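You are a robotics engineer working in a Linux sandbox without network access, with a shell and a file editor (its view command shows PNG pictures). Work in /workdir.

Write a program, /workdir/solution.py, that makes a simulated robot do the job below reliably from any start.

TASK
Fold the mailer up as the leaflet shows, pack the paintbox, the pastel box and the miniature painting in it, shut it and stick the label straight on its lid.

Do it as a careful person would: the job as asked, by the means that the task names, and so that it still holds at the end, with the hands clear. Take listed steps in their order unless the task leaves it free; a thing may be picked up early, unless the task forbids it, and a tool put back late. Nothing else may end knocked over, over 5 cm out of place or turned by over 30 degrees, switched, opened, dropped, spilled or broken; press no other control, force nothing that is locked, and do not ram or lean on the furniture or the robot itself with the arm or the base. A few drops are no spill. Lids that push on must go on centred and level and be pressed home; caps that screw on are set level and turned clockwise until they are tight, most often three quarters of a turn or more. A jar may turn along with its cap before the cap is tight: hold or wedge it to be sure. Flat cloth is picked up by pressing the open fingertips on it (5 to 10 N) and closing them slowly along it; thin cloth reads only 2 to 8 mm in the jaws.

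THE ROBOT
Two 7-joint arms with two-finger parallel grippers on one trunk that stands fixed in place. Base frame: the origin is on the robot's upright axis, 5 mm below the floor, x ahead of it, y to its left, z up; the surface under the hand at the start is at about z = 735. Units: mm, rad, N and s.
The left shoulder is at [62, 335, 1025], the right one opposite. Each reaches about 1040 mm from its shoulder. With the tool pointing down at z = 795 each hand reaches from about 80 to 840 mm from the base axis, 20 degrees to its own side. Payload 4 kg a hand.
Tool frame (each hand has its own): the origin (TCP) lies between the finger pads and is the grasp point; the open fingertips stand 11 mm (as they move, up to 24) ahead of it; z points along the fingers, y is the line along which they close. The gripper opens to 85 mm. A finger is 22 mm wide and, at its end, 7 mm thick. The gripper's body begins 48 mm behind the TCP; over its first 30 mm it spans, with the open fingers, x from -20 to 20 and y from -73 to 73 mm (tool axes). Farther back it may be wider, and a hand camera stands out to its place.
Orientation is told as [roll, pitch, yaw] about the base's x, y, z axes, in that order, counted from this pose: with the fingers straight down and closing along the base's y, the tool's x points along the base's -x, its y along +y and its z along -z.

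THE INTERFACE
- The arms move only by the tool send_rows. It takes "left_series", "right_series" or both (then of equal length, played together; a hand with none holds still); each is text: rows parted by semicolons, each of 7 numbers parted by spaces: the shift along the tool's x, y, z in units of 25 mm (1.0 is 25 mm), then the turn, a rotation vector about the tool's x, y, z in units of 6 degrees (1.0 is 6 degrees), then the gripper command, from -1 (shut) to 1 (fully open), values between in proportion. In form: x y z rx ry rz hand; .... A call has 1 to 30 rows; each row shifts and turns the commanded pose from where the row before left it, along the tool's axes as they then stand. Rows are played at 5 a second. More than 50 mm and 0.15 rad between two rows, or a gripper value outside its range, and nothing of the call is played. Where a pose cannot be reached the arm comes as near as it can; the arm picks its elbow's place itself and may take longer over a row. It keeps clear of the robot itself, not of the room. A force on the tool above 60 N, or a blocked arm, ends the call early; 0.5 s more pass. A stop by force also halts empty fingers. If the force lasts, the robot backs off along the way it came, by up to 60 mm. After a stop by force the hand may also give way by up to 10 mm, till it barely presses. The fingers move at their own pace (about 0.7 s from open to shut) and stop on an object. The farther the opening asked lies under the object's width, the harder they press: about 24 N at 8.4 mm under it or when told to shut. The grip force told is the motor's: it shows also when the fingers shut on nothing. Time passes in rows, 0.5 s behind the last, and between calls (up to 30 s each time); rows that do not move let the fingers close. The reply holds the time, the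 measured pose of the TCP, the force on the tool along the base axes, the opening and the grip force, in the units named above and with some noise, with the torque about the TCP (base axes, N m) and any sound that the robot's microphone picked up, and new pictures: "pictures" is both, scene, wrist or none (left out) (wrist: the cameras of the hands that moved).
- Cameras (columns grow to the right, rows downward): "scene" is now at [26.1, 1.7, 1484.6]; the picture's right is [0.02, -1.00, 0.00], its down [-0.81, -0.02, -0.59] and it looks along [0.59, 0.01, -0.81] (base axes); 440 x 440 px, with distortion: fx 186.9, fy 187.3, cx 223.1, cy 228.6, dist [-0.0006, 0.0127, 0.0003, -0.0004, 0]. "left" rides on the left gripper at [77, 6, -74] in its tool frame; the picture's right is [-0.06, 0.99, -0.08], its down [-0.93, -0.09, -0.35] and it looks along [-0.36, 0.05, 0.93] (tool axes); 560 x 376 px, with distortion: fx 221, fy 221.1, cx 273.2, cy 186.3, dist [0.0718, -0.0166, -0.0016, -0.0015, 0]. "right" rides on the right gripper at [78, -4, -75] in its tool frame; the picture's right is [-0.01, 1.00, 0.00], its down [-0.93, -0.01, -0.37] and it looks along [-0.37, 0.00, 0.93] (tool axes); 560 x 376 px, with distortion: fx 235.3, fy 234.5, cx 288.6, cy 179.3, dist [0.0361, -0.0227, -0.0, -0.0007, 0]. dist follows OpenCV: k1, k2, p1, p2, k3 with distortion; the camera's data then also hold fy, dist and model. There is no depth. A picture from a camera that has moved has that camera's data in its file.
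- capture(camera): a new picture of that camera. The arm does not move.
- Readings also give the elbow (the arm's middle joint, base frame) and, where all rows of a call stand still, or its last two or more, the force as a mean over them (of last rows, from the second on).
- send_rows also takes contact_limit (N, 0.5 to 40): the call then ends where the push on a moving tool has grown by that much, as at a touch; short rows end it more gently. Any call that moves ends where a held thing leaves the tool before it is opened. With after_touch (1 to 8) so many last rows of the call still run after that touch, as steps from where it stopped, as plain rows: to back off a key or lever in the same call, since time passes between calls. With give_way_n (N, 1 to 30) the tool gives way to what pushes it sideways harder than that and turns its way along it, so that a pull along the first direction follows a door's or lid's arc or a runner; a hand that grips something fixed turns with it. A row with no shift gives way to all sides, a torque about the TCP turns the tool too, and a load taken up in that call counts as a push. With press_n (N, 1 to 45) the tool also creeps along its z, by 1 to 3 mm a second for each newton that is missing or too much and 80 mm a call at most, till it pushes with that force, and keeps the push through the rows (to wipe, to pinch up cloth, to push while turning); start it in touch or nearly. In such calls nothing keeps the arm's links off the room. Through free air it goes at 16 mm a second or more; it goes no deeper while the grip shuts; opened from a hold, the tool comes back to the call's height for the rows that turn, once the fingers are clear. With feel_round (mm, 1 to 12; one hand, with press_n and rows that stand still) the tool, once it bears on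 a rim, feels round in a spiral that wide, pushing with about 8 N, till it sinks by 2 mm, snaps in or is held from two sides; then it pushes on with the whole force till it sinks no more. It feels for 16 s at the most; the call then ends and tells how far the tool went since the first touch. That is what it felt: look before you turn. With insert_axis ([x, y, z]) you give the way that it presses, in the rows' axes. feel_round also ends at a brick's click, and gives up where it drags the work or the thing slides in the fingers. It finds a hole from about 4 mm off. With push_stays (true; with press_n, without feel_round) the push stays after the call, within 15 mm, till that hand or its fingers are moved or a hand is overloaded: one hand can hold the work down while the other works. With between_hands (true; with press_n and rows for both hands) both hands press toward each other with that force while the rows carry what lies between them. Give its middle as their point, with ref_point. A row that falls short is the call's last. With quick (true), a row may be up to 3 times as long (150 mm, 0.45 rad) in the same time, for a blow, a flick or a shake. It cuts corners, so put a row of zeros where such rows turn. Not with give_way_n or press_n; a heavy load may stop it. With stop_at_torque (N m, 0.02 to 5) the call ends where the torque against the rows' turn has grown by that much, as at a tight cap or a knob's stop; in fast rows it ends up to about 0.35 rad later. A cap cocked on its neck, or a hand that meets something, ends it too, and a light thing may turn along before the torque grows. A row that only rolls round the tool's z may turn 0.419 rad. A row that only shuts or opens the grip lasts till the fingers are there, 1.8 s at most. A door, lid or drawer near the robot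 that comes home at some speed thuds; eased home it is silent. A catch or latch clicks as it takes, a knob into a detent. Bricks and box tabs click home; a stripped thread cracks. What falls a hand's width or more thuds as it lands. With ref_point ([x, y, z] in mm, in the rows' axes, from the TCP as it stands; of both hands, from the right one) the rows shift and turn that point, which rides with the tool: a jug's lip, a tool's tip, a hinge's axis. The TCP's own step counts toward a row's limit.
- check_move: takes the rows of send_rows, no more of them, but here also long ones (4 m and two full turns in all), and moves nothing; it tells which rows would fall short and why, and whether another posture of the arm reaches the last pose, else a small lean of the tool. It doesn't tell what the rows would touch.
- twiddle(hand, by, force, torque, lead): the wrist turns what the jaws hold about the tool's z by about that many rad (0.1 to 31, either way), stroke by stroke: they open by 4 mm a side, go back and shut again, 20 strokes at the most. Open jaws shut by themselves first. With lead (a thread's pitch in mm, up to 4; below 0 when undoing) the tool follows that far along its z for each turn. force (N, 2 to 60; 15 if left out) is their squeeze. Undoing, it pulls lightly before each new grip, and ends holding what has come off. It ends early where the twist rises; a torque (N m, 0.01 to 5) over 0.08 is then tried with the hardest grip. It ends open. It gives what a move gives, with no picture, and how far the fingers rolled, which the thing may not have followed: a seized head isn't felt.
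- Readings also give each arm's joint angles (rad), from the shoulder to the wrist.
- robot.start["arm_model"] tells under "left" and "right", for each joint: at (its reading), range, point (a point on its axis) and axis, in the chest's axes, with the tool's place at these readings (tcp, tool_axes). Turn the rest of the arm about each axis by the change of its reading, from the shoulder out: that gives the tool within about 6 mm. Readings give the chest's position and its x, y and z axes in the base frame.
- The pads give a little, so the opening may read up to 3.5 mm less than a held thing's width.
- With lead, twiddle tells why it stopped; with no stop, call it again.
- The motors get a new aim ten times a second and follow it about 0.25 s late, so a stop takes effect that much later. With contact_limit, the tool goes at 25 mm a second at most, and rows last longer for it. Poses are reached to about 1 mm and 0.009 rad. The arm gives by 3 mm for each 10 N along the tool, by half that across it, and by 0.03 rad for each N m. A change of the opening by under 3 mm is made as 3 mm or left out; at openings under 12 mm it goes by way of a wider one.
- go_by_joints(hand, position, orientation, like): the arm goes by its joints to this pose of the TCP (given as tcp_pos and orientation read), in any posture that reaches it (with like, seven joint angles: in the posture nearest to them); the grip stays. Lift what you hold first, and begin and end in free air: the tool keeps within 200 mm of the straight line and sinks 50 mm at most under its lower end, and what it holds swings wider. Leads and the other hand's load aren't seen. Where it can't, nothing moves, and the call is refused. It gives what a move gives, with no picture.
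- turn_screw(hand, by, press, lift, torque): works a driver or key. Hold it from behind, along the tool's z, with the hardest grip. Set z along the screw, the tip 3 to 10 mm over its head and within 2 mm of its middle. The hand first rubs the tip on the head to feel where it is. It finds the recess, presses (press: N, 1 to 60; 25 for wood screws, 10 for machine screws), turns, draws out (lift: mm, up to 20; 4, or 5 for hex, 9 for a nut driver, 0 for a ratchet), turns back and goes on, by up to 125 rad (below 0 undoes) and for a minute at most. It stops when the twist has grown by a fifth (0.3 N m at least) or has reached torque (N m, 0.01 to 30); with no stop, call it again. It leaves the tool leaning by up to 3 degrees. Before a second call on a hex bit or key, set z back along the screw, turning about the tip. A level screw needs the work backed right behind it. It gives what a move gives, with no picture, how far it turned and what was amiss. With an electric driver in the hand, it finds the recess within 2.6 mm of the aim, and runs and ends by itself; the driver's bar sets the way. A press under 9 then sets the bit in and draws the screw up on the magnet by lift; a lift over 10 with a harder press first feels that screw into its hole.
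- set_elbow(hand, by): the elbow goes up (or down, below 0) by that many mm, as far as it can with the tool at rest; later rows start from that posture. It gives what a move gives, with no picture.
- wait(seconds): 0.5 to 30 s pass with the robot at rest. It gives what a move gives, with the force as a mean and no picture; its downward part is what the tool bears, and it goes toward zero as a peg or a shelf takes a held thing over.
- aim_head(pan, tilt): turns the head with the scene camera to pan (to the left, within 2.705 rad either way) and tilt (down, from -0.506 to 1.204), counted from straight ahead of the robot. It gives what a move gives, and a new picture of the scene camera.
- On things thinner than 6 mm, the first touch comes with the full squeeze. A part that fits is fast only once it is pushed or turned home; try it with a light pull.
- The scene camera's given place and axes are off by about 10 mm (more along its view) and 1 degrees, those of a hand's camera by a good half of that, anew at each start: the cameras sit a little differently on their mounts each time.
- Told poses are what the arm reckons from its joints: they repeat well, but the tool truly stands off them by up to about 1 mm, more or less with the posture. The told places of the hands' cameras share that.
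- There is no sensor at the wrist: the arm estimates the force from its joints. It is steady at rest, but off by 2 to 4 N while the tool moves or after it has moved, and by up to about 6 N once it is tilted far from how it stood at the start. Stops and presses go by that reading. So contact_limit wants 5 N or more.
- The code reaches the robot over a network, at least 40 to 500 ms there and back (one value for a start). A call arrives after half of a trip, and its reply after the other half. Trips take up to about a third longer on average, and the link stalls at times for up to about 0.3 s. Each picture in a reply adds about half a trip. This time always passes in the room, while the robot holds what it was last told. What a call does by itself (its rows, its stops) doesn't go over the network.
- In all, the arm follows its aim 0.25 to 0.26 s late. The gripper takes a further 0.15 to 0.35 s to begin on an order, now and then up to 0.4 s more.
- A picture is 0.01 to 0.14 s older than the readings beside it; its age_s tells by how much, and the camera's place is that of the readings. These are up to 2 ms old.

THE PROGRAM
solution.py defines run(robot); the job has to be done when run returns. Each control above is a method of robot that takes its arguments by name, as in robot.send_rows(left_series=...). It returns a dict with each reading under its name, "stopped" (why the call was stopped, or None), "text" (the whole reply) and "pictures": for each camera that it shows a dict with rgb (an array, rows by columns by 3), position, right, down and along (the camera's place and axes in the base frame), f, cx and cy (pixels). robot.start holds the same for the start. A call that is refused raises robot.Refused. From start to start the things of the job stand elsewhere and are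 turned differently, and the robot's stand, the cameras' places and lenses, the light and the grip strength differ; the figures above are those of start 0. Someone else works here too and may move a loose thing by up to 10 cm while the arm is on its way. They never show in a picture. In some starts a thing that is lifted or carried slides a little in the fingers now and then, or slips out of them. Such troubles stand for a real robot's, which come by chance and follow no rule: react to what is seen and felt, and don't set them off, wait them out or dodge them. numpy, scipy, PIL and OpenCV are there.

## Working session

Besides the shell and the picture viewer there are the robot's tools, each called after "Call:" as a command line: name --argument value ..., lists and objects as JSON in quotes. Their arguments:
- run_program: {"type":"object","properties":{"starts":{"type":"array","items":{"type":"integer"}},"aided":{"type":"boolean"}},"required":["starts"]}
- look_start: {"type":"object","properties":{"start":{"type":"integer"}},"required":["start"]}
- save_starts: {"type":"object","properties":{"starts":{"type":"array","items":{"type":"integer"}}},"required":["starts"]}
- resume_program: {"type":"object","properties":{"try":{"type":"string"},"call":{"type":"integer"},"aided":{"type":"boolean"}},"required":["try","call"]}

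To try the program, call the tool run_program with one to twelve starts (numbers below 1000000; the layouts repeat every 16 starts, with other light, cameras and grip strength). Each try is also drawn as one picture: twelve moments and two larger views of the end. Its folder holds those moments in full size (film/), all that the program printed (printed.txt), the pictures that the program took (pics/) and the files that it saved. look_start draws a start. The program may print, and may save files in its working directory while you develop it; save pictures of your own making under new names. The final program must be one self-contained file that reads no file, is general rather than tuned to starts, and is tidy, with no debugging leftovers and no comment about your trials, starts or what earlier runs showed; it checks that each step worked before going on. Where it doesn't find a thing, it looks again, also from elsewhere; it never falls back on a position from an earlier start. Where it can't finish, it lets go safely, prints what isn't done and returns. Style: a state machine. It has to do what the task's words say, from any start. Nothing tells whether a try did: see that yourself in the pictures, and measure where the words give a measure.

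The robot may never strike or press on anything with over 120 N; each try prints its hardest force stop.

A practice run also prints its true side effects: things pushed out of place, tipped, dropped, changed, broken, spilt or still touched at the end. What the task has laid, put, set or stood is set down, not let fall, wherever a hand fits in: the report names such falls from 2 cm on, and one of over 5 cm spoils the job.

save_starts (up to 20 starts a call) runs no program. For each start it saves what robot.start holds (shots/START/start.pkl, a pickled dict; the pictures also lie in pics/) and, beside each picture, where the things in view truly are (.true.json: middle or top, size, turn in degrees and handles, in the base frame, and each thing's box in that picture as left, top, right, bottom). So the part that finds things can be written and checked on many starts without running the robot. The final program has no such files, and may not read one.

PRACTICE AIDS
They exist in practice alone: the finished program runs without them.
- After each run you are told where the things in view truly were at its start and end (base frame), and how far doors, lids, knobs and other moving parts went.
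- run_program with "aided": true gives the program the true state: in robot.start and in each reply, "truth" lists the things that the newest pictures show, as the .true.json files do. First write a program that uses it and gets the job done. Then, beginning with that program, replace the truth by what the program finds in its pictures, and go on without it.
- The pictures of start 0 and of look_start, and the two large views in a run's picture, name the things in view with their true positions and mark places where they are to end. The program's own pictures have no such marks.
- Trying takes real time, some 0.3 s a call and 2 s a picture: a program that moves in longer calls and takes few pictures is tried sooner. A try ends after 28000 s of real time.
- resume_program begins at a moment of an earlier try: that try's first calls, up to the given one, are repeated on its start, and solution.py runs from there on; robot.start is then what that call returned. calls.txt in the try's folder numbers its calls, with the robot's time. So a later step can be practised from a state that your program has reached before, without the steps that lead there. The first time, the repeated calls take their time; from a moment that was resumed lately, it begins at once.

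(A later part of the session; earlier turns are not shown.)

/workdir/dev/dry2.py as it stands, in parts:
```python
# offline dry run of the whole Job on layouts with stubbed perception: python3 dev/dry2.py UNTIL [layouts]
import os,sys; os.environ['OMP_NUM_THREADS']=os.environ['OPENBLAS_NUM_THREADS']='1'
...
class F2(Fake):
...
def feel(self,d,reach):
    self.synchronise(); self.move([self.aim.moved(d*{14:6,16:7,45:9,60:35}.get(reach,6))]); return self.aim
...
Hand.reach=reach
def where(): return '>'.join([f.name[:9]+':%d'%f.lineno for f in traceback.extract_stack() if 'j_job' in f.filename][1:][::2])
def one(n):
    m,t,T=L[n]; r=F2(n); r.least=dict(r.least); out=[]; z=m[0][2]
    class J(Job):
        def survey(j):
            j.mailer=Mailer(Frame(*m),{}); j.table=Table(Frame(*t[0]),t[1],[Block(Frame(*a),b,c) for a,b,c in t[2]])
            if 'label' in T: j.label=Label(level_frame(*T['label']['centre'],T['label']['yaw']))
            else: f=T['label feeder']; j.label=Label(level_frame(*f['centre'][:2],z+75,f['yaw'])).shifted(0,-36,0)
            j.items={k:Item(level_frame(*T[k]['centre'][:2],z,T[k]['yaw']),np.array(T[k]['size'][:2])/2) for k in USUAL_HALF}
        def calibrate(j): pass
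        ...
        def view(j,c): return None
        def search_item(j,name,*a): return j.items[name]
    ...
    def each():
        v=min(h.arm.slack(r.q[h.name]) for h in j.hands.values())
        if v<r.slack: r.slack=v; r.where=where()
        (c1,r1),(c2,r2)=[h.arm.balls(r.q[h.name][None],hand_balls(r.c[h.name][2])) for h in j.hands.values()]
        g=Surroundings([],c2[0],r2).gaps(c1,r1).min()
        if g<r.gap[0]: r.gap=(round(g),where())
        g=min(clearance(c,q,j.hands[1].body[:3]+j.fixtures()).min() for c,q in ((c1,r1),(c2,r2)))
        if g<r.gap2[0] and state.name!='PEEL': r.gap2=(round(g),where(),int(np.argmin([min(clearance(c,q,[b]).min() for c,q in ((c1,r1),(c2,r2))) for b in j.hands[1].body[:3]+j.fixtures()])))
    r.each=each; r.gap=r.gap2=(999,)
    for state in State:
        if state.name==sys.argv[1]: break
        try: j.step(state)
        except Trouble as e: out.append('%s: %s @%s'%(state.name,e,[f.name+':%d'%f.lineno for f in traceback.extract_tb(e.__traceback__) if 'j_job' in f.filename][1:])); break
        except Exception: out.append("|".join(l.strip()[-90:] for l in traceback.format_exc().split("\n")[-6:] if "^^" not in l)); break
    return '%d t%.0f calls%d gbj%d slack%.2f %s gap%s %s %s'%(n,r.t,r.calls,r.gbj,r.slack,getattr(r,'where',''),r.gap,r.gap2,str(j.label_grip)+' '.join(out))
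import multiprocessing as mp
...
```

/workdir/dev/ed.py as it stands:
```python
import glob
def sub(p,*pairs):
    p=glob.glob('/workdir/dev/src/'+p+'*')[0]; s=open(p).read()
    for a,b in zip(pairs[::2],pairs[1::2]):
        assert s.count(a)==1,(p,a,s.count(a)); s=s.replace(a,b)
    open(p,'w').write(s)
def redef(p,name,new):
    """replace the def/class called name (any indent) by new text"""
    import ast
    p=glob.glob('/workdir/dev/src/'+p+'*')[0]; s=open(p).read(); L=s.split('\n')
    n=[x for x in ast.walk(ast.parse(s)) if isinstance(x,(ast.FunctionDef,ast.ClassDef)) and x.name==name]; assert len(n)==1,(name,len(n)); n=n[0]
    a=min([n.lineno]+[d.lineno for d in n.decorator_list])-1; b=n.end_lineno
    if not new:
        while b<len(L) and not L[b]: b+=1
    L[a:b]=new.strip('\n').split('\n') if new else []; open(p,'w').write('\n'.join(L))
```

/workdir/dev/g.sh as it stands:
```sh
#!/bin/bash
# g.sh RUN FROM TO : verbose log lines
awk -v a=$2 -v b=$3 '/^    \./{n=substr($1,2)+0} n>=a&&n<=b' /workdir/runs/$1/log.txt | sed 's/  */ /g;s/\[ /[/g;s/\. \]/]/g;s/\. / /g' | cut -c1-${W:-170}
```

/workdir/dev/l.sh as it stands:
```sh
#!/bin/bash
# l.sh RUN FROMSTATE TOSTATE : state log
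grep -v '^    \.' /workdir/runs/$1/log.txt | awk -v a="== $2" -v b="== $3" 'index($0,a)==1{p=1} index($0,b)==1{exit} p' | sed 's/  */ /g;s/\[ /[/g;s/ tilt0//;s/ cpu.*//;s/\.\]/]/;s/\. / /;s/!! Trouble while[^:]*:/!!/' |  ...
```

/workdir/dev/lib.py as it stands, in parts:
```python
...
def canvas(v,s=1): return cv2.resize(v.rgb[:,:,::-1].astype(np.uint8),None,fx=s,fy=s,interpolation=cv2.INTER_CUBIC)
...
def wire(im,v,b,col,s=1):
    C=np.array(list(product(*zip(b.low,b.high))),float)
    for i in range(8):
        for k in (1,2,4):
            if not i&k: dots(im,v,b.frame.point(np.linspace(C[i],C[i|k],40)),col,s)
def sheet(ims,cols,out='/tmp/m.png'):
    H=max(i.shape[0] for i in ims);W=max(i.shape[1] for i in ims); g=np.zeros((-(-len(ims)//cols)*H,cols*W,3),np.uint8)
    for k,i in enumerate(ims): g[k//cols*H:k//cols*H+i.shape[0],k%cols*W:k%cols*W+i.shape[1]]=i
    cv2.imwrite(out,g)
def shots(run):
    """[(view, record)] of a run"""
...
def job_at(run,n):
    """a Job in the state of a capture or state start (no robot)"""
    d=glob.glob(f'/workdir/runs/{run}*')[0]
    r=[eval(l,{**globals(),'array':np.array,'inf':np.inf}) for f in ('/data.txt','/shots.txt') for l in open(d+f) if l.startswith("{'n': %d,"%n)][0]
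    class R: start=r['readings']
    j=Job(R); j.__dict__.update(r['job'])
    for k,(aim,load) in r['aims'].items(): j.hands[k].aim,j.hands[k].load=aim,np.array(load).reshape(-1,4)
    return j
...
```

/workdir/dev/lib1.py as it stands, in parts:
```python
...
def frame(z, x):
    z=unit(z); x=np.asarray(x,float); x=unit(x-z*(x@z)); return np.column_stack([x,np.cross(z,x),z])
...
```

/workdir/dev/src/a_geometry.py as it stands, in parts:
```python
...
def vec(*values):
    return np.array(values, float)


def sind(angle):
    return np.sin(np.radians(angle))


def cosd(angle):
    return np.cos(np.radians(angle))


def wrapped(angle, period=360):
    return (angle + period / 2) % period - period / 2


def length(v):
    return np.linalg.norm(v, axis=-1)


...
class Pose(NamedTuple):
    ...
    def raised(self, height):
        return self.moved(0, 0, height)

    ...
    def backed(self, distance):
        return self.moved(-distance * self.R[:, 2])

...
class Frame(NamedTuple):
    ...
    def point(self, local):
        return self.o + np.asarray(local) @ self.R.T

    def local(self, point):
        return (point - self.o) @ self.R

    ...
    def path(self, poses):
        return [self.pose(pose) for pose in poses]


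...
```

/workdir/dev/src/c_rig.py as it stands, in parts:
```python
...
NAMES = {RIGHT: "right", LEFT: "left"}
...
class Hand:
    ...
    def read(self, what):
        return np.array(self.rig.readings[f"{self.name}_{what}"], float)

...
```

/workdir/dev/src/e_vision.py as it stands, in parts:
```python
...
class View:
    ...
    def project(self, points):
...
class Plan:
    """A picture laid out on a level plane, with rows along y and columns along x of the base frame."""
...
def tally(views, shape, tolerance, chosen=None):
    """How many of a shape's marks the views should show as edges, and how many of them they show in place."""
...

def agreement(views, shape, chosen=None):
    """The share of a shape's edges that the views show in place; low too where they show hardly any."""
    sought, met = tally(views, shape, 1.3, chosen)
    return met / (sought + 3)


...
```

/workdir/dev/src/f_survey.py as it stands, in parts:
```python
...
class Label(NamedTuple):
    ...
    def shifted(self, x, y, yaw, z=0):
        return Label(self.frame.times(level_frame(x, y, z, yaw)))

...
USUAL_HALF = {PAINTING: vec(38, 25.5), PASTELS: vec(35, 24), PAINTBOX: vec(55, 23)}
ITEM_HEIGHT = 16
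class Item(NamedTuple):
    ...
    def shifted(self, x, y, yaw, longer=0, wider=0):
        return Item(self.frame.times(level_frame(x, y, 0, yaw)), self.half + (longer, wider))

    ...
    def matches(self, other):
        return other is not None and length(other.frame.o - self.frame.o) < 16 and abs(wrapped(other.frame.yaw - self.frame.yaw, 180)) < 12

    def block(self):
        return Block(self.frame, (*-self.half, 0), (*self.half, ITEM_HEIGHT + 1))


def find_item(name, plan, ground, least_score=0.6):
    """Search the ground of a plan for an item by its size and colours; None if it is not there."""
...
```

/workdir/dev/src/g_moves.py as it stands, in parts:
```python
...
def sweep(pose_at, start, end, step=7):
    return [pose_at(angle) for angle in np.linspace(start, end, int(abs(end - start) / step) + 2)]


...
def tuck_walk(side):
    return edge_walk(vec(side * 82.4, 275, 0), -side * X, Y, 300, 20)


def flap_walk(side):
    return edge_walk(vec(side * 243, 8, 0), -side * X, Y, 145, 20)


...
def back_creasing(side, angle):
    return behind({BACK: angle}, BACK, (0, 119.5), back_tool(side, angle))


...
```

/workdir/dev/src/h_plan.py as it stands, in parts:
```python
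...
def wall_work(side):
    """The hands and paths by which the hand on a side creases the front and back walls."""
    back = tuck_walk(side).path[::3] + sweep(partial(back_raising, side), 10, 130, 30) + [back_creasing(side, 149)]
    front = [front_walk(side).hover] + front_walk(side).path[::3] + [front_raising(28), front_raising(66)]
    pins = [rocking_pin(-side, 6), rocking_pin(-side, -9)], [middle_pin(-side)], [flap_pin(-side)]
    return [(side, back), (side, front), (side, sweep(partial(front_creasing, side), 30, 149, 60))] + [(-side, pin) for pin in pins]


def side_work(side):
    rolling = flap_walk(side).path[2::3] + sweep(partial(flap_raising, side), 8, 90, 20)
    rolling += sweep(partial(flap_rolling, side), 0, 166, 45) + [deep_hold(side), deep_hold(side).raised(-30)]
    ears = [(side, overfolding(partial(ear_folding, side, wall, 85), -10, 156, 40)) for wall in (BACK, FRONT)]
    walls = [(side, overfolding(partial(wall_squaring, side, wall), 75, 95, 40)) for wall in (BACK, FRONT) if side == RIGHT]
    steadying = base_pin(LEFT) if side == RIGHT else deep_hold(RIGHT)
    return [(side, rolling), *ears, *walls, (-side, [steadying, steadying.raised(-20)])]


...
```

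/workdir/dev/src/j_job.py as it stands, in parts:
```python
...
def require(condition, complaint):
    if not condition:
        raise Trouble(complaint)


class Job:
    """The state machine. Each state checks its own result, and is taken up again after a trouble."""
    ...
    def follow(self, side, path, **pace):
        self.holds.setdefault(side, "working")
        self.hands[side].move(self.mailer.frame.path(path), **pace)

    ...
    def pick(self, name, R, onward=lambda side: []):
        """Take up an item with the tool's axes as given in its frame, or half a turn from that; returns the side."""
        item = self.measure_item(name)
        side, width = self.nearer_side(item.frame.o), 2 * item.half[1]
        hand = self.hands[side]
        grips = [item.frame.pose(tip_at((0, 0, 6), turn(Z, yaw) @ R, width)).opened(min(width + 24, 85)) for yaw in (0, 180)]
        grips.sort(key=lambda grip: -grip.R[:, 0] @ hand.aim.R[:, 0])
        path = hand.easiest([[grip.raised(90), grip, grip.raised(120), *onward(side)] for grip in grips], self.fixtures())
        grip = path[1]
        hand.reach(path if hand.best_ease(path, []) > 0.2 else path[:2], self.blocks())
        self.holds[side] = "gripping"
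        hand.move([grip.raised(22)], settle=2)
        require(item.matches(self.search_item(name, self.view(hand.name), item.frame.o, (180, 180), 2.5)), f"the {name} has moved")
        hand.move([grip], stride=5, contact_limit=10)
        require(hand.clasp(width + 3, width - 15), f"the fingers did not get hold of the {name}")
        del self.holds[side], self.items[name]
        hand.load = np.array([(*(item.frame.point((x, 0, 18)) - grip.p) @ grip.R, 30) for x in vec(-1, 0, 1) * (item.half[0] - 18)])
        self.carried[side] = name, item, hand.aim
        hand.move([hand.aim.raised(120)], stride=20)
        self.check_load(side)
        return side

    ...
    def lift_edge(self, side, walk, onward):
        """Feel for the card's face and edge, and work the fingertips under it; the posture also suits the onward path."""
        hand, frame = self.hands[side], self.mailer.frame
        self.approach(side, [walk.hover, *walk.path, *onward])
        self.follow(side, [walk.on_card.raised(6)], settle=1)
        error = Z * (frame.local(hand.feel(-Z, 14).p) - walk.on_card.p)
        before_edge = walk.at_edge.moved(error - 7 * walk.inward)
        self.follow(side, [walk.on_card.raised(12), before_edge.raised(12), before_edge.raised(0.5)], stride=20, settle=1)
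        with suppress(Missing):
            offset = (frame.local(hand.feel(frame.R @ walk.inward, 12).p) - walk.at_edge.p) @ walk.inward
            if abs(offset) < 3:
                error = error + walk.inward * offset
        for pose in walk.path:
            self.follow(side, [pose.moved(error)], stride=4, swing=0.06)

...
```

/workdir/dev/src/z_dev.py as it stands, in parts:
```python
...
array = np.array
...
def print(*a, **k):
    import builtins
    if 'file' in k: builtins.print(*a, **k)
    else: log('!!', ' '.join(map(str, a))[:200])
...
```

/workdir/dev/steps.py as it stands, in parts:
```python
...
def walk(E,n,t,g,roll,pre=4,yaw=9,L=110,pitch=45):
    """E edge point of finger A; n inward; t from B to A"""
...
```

```bash
cd /workdir; cat > /tmp/a.py <<'E'
exec(open('/workdir/dev/lib.py').read())
j=job_at('065_start74',192); h=j.hands[1]; w=tuck_walk(1)
for fr in (j.mailer.frame,j.places[0].frame):
    print([round(length(p.backed(309).p-h.arm.shoulder)) for p in fr.path([w.hover,w.on_card,*w.path])])
E
python3 /tmp/a.py; for s in 79 86; do dev/l.sh 065_start$s RIGHT_SIDE ALIGN_LEFT; n=$(grep -B1 "not doubled" runs/065_start$s/log.txt | head -1 | awk '{print substr($1,2)}'); dev/g.sh 065_start$s $((n-28)) $((n)) | cut -c1-90; done
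```

```text
[739, 735, 722, 726, 660, 608, 560, 580, 606, 646, 690, 663, 636, 623]
[738, 734, 721, 725, 659, 607, 559, 580, 606, 645, 688, 661, 633, 620]
== RIGHT_SIDE #532 t996
 I a0.87 #538 [474 85] -82.6  BW=87(88) FW=86(86) L=2(2) LBE=-13(-12) LFE=-7(-8) RBE=95(95) RFE=93(92)
!! the side wall is not doubled between the fingers
 I a0.72 #587 [474 86] -83.0  BW=87(87) FW=86(86) L=2(1) LBE=-12(-12) LFE=-8(-8) RBE=90 RFE=95 RIW=49 ROW=-24 RWT=20
== RIGHT_SIDE #587 t1099
 I a0.87 #601 [473 84] -83.0  BW=87(87) FW=86(86) L=2(1) LBE=-13(-12) LFE=-8(-8) RBE=89(89) RFE=90(90) RIW=20 RWT=-19
 # 628 ['stopped in row 14 (right hand): the held thing left the tool; the commanded pose is now the measured one']
 # 636 ['heard: click, click']
 .543 t1018 s follow:1699 r[235.5 0.3 9.1] F[1 -2 2] g14.0 s0.84
 .544 t1019 s lift_edge:2040 r[235.9 0.7 7.4] F[1 -2 2] g14.0 s0.85
 .545 t1020 s lift_edge:2040 r[236 0.5 4.2] F[1 -2 2] g14.0 s0.84
 .546 t1021 s lift_edge:2040 r[235.6 1 3.4] F[1 -2 5] g14.0 s0.84
 .547 t1023 s follow:1699 r[263.3 1.1 1.2] F[3 -1 2] g14.0 s0.82
 .548 t1024 s lift_edge:2044 r[261 1.3 1.6] F[3 -1 2] g14.0 s0.82
 .549 t1025 s lift_edge:2044 r[258.4 1.5 1.3] F[2 0 2] g14.0 s0.82
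 .550 t1026 s lift_edge:2044 r[256.7 1.7 2.2] F[5 1 4] g13.5 s0.82
 .551 t1027 s lift_edge:2044 r[254.4 2.4 3.5] F[5 1 6] g13.5 s0.83
 .552 t1028 s lift_edge:2044 r[251.3 2.3 3.1] F[5 1 6] g14.0 s0.83
 .553 t1029 s follow:1699 r[255.6 2.6 3.2] F[0 0 6] g14.0 s0.82
 .554 t1030 s follow:1699 r[253.6 2.8 3.4] F[6 1 7] g14.0 s0.82
 .555 t1032 s follow:1699 r[252.2 2.1 2.7] F[2 0 1] g14.0 s0.58
 .556 t1033 s follow:1699 r[252 3.7 5.1] F[2 1 0] g14.0 s0.39
 .557 t1034 s follow:1699 r[252.2 3.9 7.1] F[5 0 2] g14.0 s0.21
 .558 t1036 s follow:1699 r[254.3 1.7 6.6] F[8 4 2] g13.5 s0.22
 .559 t1038 s follow:1699 r[256.4 -1.5 7.3] F[9 3 1] g13.5 s0.27
 .560 t1040 s follow:1699 r[251.4 -2.9 5.6] F[1 1 3] g13.5 s0.48
 .561 t1041 s follow:1699 r[250.5 -7.7 2.3] F[0 0 0] g14.0 s0.73
 .562 t1043 s follow:1699 r[244.8 -4.3 3.5] F[1 0 1] g14.0 s0.72
 .563 t1045 s follow:1699 r[240.4 -4.1 6.2] F[0 0 0] g14.0 s0.74
 .564 t1046 s follow:1699 r[237.3 -3.7 8.7] F[7 0 2] g14.0 s0.79
 .565 t1052 s follow:1699 r[104.6 -10.5 118.2] F[2 -2 0] g0.0 s0.49
 .566 t1058 s follow:1699 r[90.4 20.3 38.3] F[3 2 2] g19.5 s0.54
 .567 t1060 s follow:1699 r[82.3 20 38.7] F[1 2 -1] g36.4 s0.62
 .568 t1062 s follow:1699 r[82.2 19.4 18.6] F[1 0 -1] g36.4 s0.62
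 .569 t1064 s follow:1699 r[93.2 21.3 17.6] F[4 4 -3] g3.1 s0.60
 .570 t1066 s follow:1699 r[96 18.5 17.9] F[-1 1 -6] g3.1 s0.59
 .571 t1068 s follow:1699 r[96 18.5 17.9] F[-1 1 -6] g3.1 s0.59
!! Trouble while rolling and locking the right side: the side wall is not doubled between 
== RIGHT_SIDE #573 t987
 I a0.86 #580 [531 86] -90.3  BW=86(87) FW=87(87) L=2(1) LBE=-11(-11) LFE=-8(-9) RBE=94(94) RFE=92(92)
 # 604 ['stopped in row 10 (right hand): the held thing left the tool; the commanded pose is now the measured one']
!! the side wall is not doubled between the fingers
 I a0.82 #629 [531 87] -90.0  BW=85(86) FW=86(86) L=2(1) LBE=-10(-11) LFE=-8(-9) RBE=91 RFE=93(89) RIW=39 ROW=-16 RWT=13
== RIGHT_SIDE #629 t1085
 I a0.86 #641 [532 87] -89.9  BW=86(86) FW=86(86) L=2(1) LBE=-11(-11) LFE=-7(-9) RBE=90(89) RFE=90(89) RIW=17 RWT=-8
 # 668 ['stopped in row 14 (right hand): the held thing left the tool; the commanded pose is now the measured one']
 # 677 ['heard: click, click']
 .583 t1002 s lift_edge:2040 r[236.4 1.6 7.7] F[0 1 0] g14.0 s0.94
 .584 t1003 s lift_edge:2040 r[236.4 1.5 4.6] F[0 2 0] g14.0 s0.94
 .585 t1004 s lift_edge:2040 r[236.3 2.5 3.8] F[0 2 2] g14.0 s0.94
 .586 t1005 s follow:1699 r[262.9 1.2 1.9] F[0 0 0] g14.0 s0.90
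 .587 t1006 s lift_edge:2044 r[260.7 1.4 1.3] F[0 0 -1] g14.0 s0.91
 .588 t1007 s lift_edge:2044 r[258.3 1.5 1.6] F[0 0 -1] g14.0 s0.91
 .589 t1008 s lift_edge:2044 r[256.9 1.6 2.5] F[3 1 0] g14.0 s0.91
 .590 t1009 s lift_edge:2044 r[253.6 1.9 3.8] F[3 1 3] g14.0 s0.91
 .591 t1010 s lift_edge:2044 r[251 2.5 3.5] F[3 0 3] g14.0 s0.92
 .592 t1011 s follow:1699 r[254.9 2 3.4] F[-4 1 4] g14.0 s0.91
 .593 t1012 s follow:1699 r[254.4 2.5 3.4] F[3 1 4] g14.0 s0.91
 .594 t1014 s follow:1699 r[252.9 1.8 2.3] F[1 2 -1] g14.0 s0.66
 .595 t1015 s follow:1699 r[252.5 2.2 5] F[3 3 -2] g14.0 s0.46
 .596 t1016 s follow:1699 r[252.5 2.7 6.8] F[2 0 -1] g14.4 s0.28
 .597 t1018 s follow:1699 r[254.7 0.2 6.5] F[8 3 -1] g14.0 s0.32
 .598 t1019 s follow:1699 r[257.2 -2.5 7.2] F[7 2 -2] g13.7 s0.38
 .599 t1021 s follow:1699 r[256.2 -4.8 3.5] F[7 0 -1] g14.4 s0.57
 .600 t1022 s follow:1699 r[255.4 -7.3 1.8] F[9 0 0] g14.8 s0.80
 .601 t1024 s follow:1699 r[253.4 -3.1 3.2] F[12 0 0] g14.4 s0.77
 .602 t1026 s follow:1699 r[249.6 -2 5.9] F[14 1 1] g14.4 s0.75
 .603 t1027 s follow:1699 r[245.3 -0.9 7.9] F[16 1 1] g14.8 s0.78
 # 604 ['stopped in row 10 (right hand): the held thing left the tool; the commanded pose 
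 .604 t1030 s follow:1699 r[212.7 -2.7 67.6] F[1 1 -3] g0.0 s0.76
 .605 t1034 s follow:1699 r[104.4 -10.6 119] F[2 2 -1] g0.0 s0.72 l[-33.1 -10.6 3.3] F[-7 
 .606 t1040 s follow:1699 r[89.6 19.3 39] F[1 1 -1] g19.1 s0.68
 .607 t1042 s follow:1699 r[81.9 19 39.6] F[1 1 0] g36.7 s0.78
 .608 t1044 s follow:1699 r[81.1 19.5 19.4] F[2 1 0] g36.7 s0.78
 .609 t1046 s follow:1699 r[89.9 19.4 18.2] F[-1 0 -8] g2.7 s0.76
 .610 t1048 s follow:1699 r[93.8 18.3 18.6] F[-5 0 -9] g3.1 s0.74
 .611 t1049 s follow:1699 r[93.9 18.3 18.7] F[-5 0 -9] g3.1 s0.74
!! Trouble while rolling and locking the right side: the side wall is not doubled between 
```

```bash
cd /workdir; python3 - <<'E'
exec(open('dev/ed.py').read())
sub('j_','''before_edge.raised(0.5)], stride=20, settle=1)
        with suppress(Missing):
            offset = (frame.local(hand.feel(frame.R @ walk.inward, 12).p) - walk.at_edge.p) @ walk.inward
            if abs(offset) < 3:
                error = error + walk.inward * offset
''','''before_edge.raised(0.2)], stride=20, settle=1)
        with suppress(Missing):
            offset = (frame.local(hand.feel(frame.R @ walk.inward, 12).p) - walk.at_edge.p) @ walk.inward
            if abs(offset) < 2.5:
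                error = error + walk.inward * offset
        self.follow(side, [before_edge.raised(3), before_edge], stride=4)
''')
sub('h_','back = tuck_walk(side).path[::3] +','back = [tuck_walk(side).hover] + tuck_walk(side).path[::3] +',
'rolling = flap_walk(side).path[2::3] +','rolling = [flap_walk(side).hover] + flap_walk(side).path[2::3] +')
sub('h_','''back = [tuck_walk(side).hover] + tuck_walk(side).path[::3] + sweep(partial(back_raising, side), 10, 130, 30) + [back_creasing(side, 149)]
''','''back = [tuck_walk(side).hover] + tuck_walk(side).path[::3]
    back += sweep(partial(back_raising, side), 10, 130, 30) + [back_creasing(side, 149)]
''')
s=open('dev/dry2.py').read()
s=s.replace("        (c1,r1),(c2,r2)=[h.arm","        v=min(90*(r.q[h.name][3]**2-.0225) for h in j.hands.values())\n        if v<r.far[0] and state.name not in('MAKE_ROOM','ALIGN_BLANK') and 'look' not in where(): r.far=(round(v),where())\n        (c1,r1),(c2,r2)=[h.arm")
s=s.replace("r.gap=r.gap2=(999,)","r.gap=r.gap2=r.far=(999,)").replace("r.gap,r.gap2,str(","r.gap[0],(r.far,r.gap2),str(")
s=s.replace("if 'j_job' in f.filename][1:][::2])","if 'j_job' in f.filename][1:][:2])")
open('dev/dry2.py','w').write(s)
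E
rm -f /tmp/places*.txt; (python3 dev/dry2.py X 6 13 2 5 10 0 1 3 4 7 8 9 11 12 14 15 > /tmp/dry.txt 2>&1 &)
cat > /tmp/a.py <<'E'
exec(open('/workdir/dev/lib.py').read())
ims=[]
for s in (73,76,79,83):
    S=shots(f'065_start{s}')
    for i,(v,r) in enumerate(S):
        j=r['job']
        for sd,h in j['holds'].items():
            p=np.array(r['readings'][NAMES[sd]+'_tcp_pos'])
            if h=='gripping' and r['camera']==NAMES[sd] and j['items']:
                nm=min(j['items'],key=lambda k:length((j['items'][k].frame.o-p)[:2])); it=j['items'][nm]
                job=Job.__new__(Job); job.__dict__.update(j); f=job.search_item(nm,v,it.frame.o,(180,180),2.5); T=r['truth'].get(nm)
                if not it.matches(f):
                    print(s,r['n'],nm[:5],'true',T and it.frame.local(vec(*T['centre']))[:2],T and round(wrapped(T['yaw']-it.frame.yaw,180)),'seen',f and (it.frame.local(f.frame.o)[:2],round(wrapped(f.frame.yaw-it.frame.yaw,180))))
                    if s in(76,79) and len(ims)<6:
                      for w in (S[i-1][0],v):
                        im=canvas(w); wire(im,w,it.block(),(0,0,255)); f and wire(im,w,f.block(),(0,255,0)); ims.append(im[:,100:460])
sheet(ims,3)
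E
python3 /tmp/a.py
```

```text
73 634 minia true [-0.4  0.3] 0 seen (array([18.2, -0.3]), -3)
76 86 paste true [3.  0.7] 0 seen (array([-13.5,  -5.5]), -79)
76 104 paste true [0.2 0.8] 0 seen (array([-17.5,  -2.5]), 89)
79 69 minia true [-2. -1.] 1 seen (array([16.9,  6.2]), 90)
79 91 minia true [-2.1 -0.9] 1 seen (array([15.5,  4.2]), 90)
79 785 minia true [-0.6 -1.8] 0 seen (array([14.8,  7.8]), -90)
79 806 minia true [-0.9 -2. ] 0 seen (array([16.9,  6.3]), -90)
79 826 minia true [-0.6 -1.8] 0 seen (array([16.3,  9.9]), -90)
79 846 minia true [-2.1 -2. ] 0 seen (array([16.9,  6.3]), -90)
83 65 minia true [99.3 18.3] 0 seen (array([83.9, 18.9]), 1)
```

View /tmp/m.png

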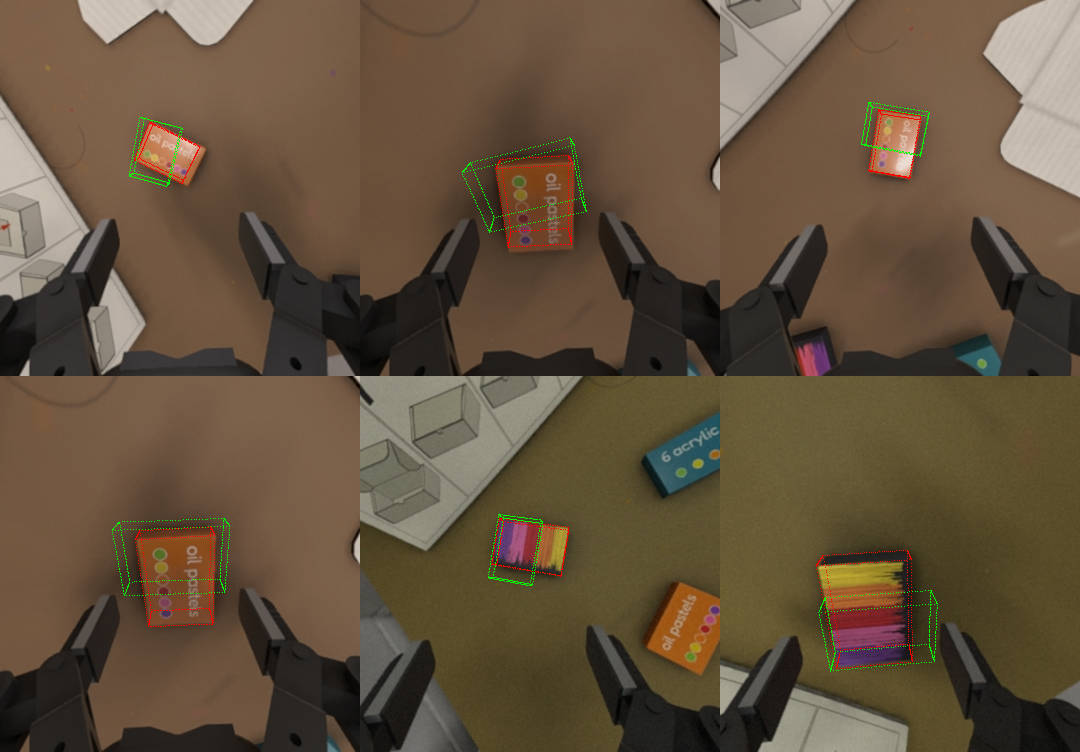

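```bash
cd /workdir; cat > /tmp/a.py <<'E'
import os; os.environ['OMP_NUM_THREADS']=os.environ['OPENBLAS_NUM_THREADS']='1'
exec(open('/workdir/dev/lib.py').read())
A=[];B=[];C=[];Er=[]; rng=np.random.default_rng(0)
def sc(v,it):
    s,m=tally([v],it,8); return m/(s+3)
for d in sorted(glob.glob('runs/065_*')):
    S=shots(d[5:])
    for i,(v,r) in enumerate(S):
        j=r['job']
        for sd,h in j['holds'].items():
            p=np.array(r['readings'][NAMES[sd]+'_tcp_pos'])
            if h=='gripping' and r['camera']==NAMES[sd] and j['items']:
                nm=min(j['items'],key=lambda k:length((j['items'][k].frame.o-p)[:2])); it=j['items'][nm]; T=r['truth'].get(nm)
                e=it.frame.local(vec(*T['centre']))[:2]
                (A if length(e)<10 else B).append(round(sc(v,it),2))
                if length(e)<10: Er.append([*e,*(2*it.half-T['size'][:2])])
                for a in rng.uniform(0,360,12):
                    q=rng.uniform(25,100); C.append(sc(v,it.shifted(q*cosd(a),q*sind(a),0)))
print(sorted(A)[:12],len(A),B,np.percentile(np.array(C)*100,[50,90,95,99,100]), np.abs(Er).max(0))
E
python3 /tmp/a.py; dev/l.sh 065_start81 MAKE_ROOM ALIGN_BLANK; for n in $(grep "held thing" runs/065_start81/log.txt | grep "left hand" | grep "^   #" | awk '{print $2}' | sed -n '1p;$p'); do dev/g.sh 065_start81 $((n-3)) $((n)) | cut -c1-100; done
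```

```text
[0.67, 0.69, 0.72, 0.73, 0.77, 0.77, 0.77, 0.77, 0.78, 0.78, 0.78, 0.8] 53 [0.0] [ 2.4 16.9 22.5 30.5 50.6] [3.  2.  8.6 2.3]
== MAKE_ROOM #58 t115
 # 92 ['stopped in row 8 (left hand): the held thing left the tool; the commanded pose is now the measured one']
!! stopped in row 8 (left hand): the held thing left the tool; the commanded pose is now the measured one
 I a0.99 #100 [604 -268] 82.6  
== MAKE_ROOM #100 t219
 .89 t200 s pick:1976 l[318.8 47.4 5.2] F[0 1 1] g49.2 s1.07
 .90 t202 s pick:1976 l[318.8 47.4 5.1] F[0 1 2] g48.4 s1.07
 .91 t204 s pick:1980 l[319.7 47.4 125.7] F[-1 0 2] g48.4 s0.85
 # 92 ['stopped in row 8 (left hand): the held thing left the tool; the commanded pose is now the me
 .92 t206 s put_aside:2004 l[590.1 -19.1 93.4] F[-2 1 0] g42.4 s0.81
!! Trouble while moving the goods out of the blank's way: stopped in row 8 (left hand): the held thi
 .688 t1434 s pick:1976 l[-335.2 45.2 6] F[0 -2 2] g50.4 s0.42
 .689 t1436 s pick:1976 l[-335.2 45.3 6.1] F[0 -2 2] g50.0 s0.42
 .690 t1439 s pick:1980 l[-335.8 45.6 125.2] F[0 -2 1] g50.0 s0.51
 # 691 ['heard: thud', 'stopped (left hand): the held thing left the tool; the commanded pose is now
 .691 t1440 g pack:2025 l[-280 53.7 155.7] F[2 -2 2] g46.4 s0.52
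!! Trouble while packing the miniature painting: stopped (left hand): the held thing left the tool; 
```

```bash
cd /workdir; python3 - <<'E'
exec(open('dev/ed.py').read())
redef('f_','matches','')
sub('e_','''def agreement(views, shape, chosen=None):''','''def agreement(views, shape, chosen=None, tolerance=1.3):''','sought, met = tally(views, shape, 1.3, chosen)','sought, met = tally(views, shape, tolerance, chosen)')
sub('j_','require(item.matches(self.search_item(name, self.view(hand.name), item.frame.o, (180, 180), 2.5)), f','require(agreement([self.view(hand.name)], item, tolerance=8) > 0.45, f')
s=open('dev/dry2.py').read()
s=s.replace("def one(n):","def agreement(*a,**k): return 1\ndef one(n):")
open('dev/dry2.py','w').write(s)
E
cut -c1-190 /tmp/dry.txt; cat > /tmp/a.py <<'E'
exec(open('/workdir/dev/lib.py').read())
ims=[]
for s in (72,73,76,77,78,79,81,82,83,86):
    v,r=shots(f'065_start{s}')[-1]; j=Job.__new__(Job); j.__dict__.update(r['job'])
    plan = Plan(v, j.mailer.frame.point((0, 0, j.stack_height + ITEM_HEIGHT)), (180, 180), 2.5)
    ins = (abs(j.mailer.frame.local(plan.points)[..., :2]) < (86, 54)).all(-1)
    print(s,'stack %.1f'%j.stack_height,[max([t for t in np.arange(-1,2,.1).round(1) if find_item(n, plan, plan.seen & ins, t)],default=-9) for n in USUAL_HALF])
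    c=v.project(j.mailer.frame.o[None])[0].astype(int); ims.append(canvas(v)[max(0,c[1]-100):c[1]+100,c[0]-120:c[0]+120])
sheet(ims,5)
E
python3 /tmp/a.py
```

```text
6 t1597 calls700 gbj147 slack0.05 raise_fro:540>follow:175 gap27 ((19, raise_bac:550>lift_edge:514), (-53, make_room:374>pick:452, 5)) (-1, 75)
13 t1512 calls675 gbj138 slack0.03 tack:785 gap27 ((18, raise_bac:550>lift_edge:514), (-13, make_room:374>pick:451, 4)) (-1, 75)
2 t1512 calls695 gbj130 slack0.06 shut:722>mailer_vi:244 gap27 ((15, raise_fro:530>pin:200), (0, align:394>drag_by_f:412, 8)) (1, 60)
5 t1401 calls626 gbj121 slack0.09 shut:711>approach:171 gap27 ((27, crease_wi:668>overfold:597), (14, align:394>drag_by_f:412, 8)) (1, 75)
10 t1556 calls688 gbj151 slack0.08 tack:785 gap27 ((25, raise_bac:550>lift_edge:514), (19, raise_bac:552>follow:175, 8)) (1, 45)
0 t1629 calls713 gbj162 slack0.14 crease_fr:583>mailer_vi:244 gap27 ((50, fold_ears:609>overfold:597), (15, lay:774, 9)) (1, 75)
72 stack 2.7 [1.0, 0.6, 0.4]
73 stack 2.4 [0.8, 0.7, 0.3]
76 stack 2.2 [0.9, 0.7, 0.3]
77 stack 3.3 [1.0, 0.7, 0.3]
78 stack 3.5 [0.9, 0.6, 0.4]
79 stack 5.7 [1.2, 0.7, 0.4]
81 stack 2.4 [0.9, 0.7, 0.3]
82 stack 2.1 [1.1, 0.6, 0.4]
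83 stack 1.8 [0.9, 0.7, 0.3]
86 stack 2.4 [1.2, 0.6, 0.3]
```

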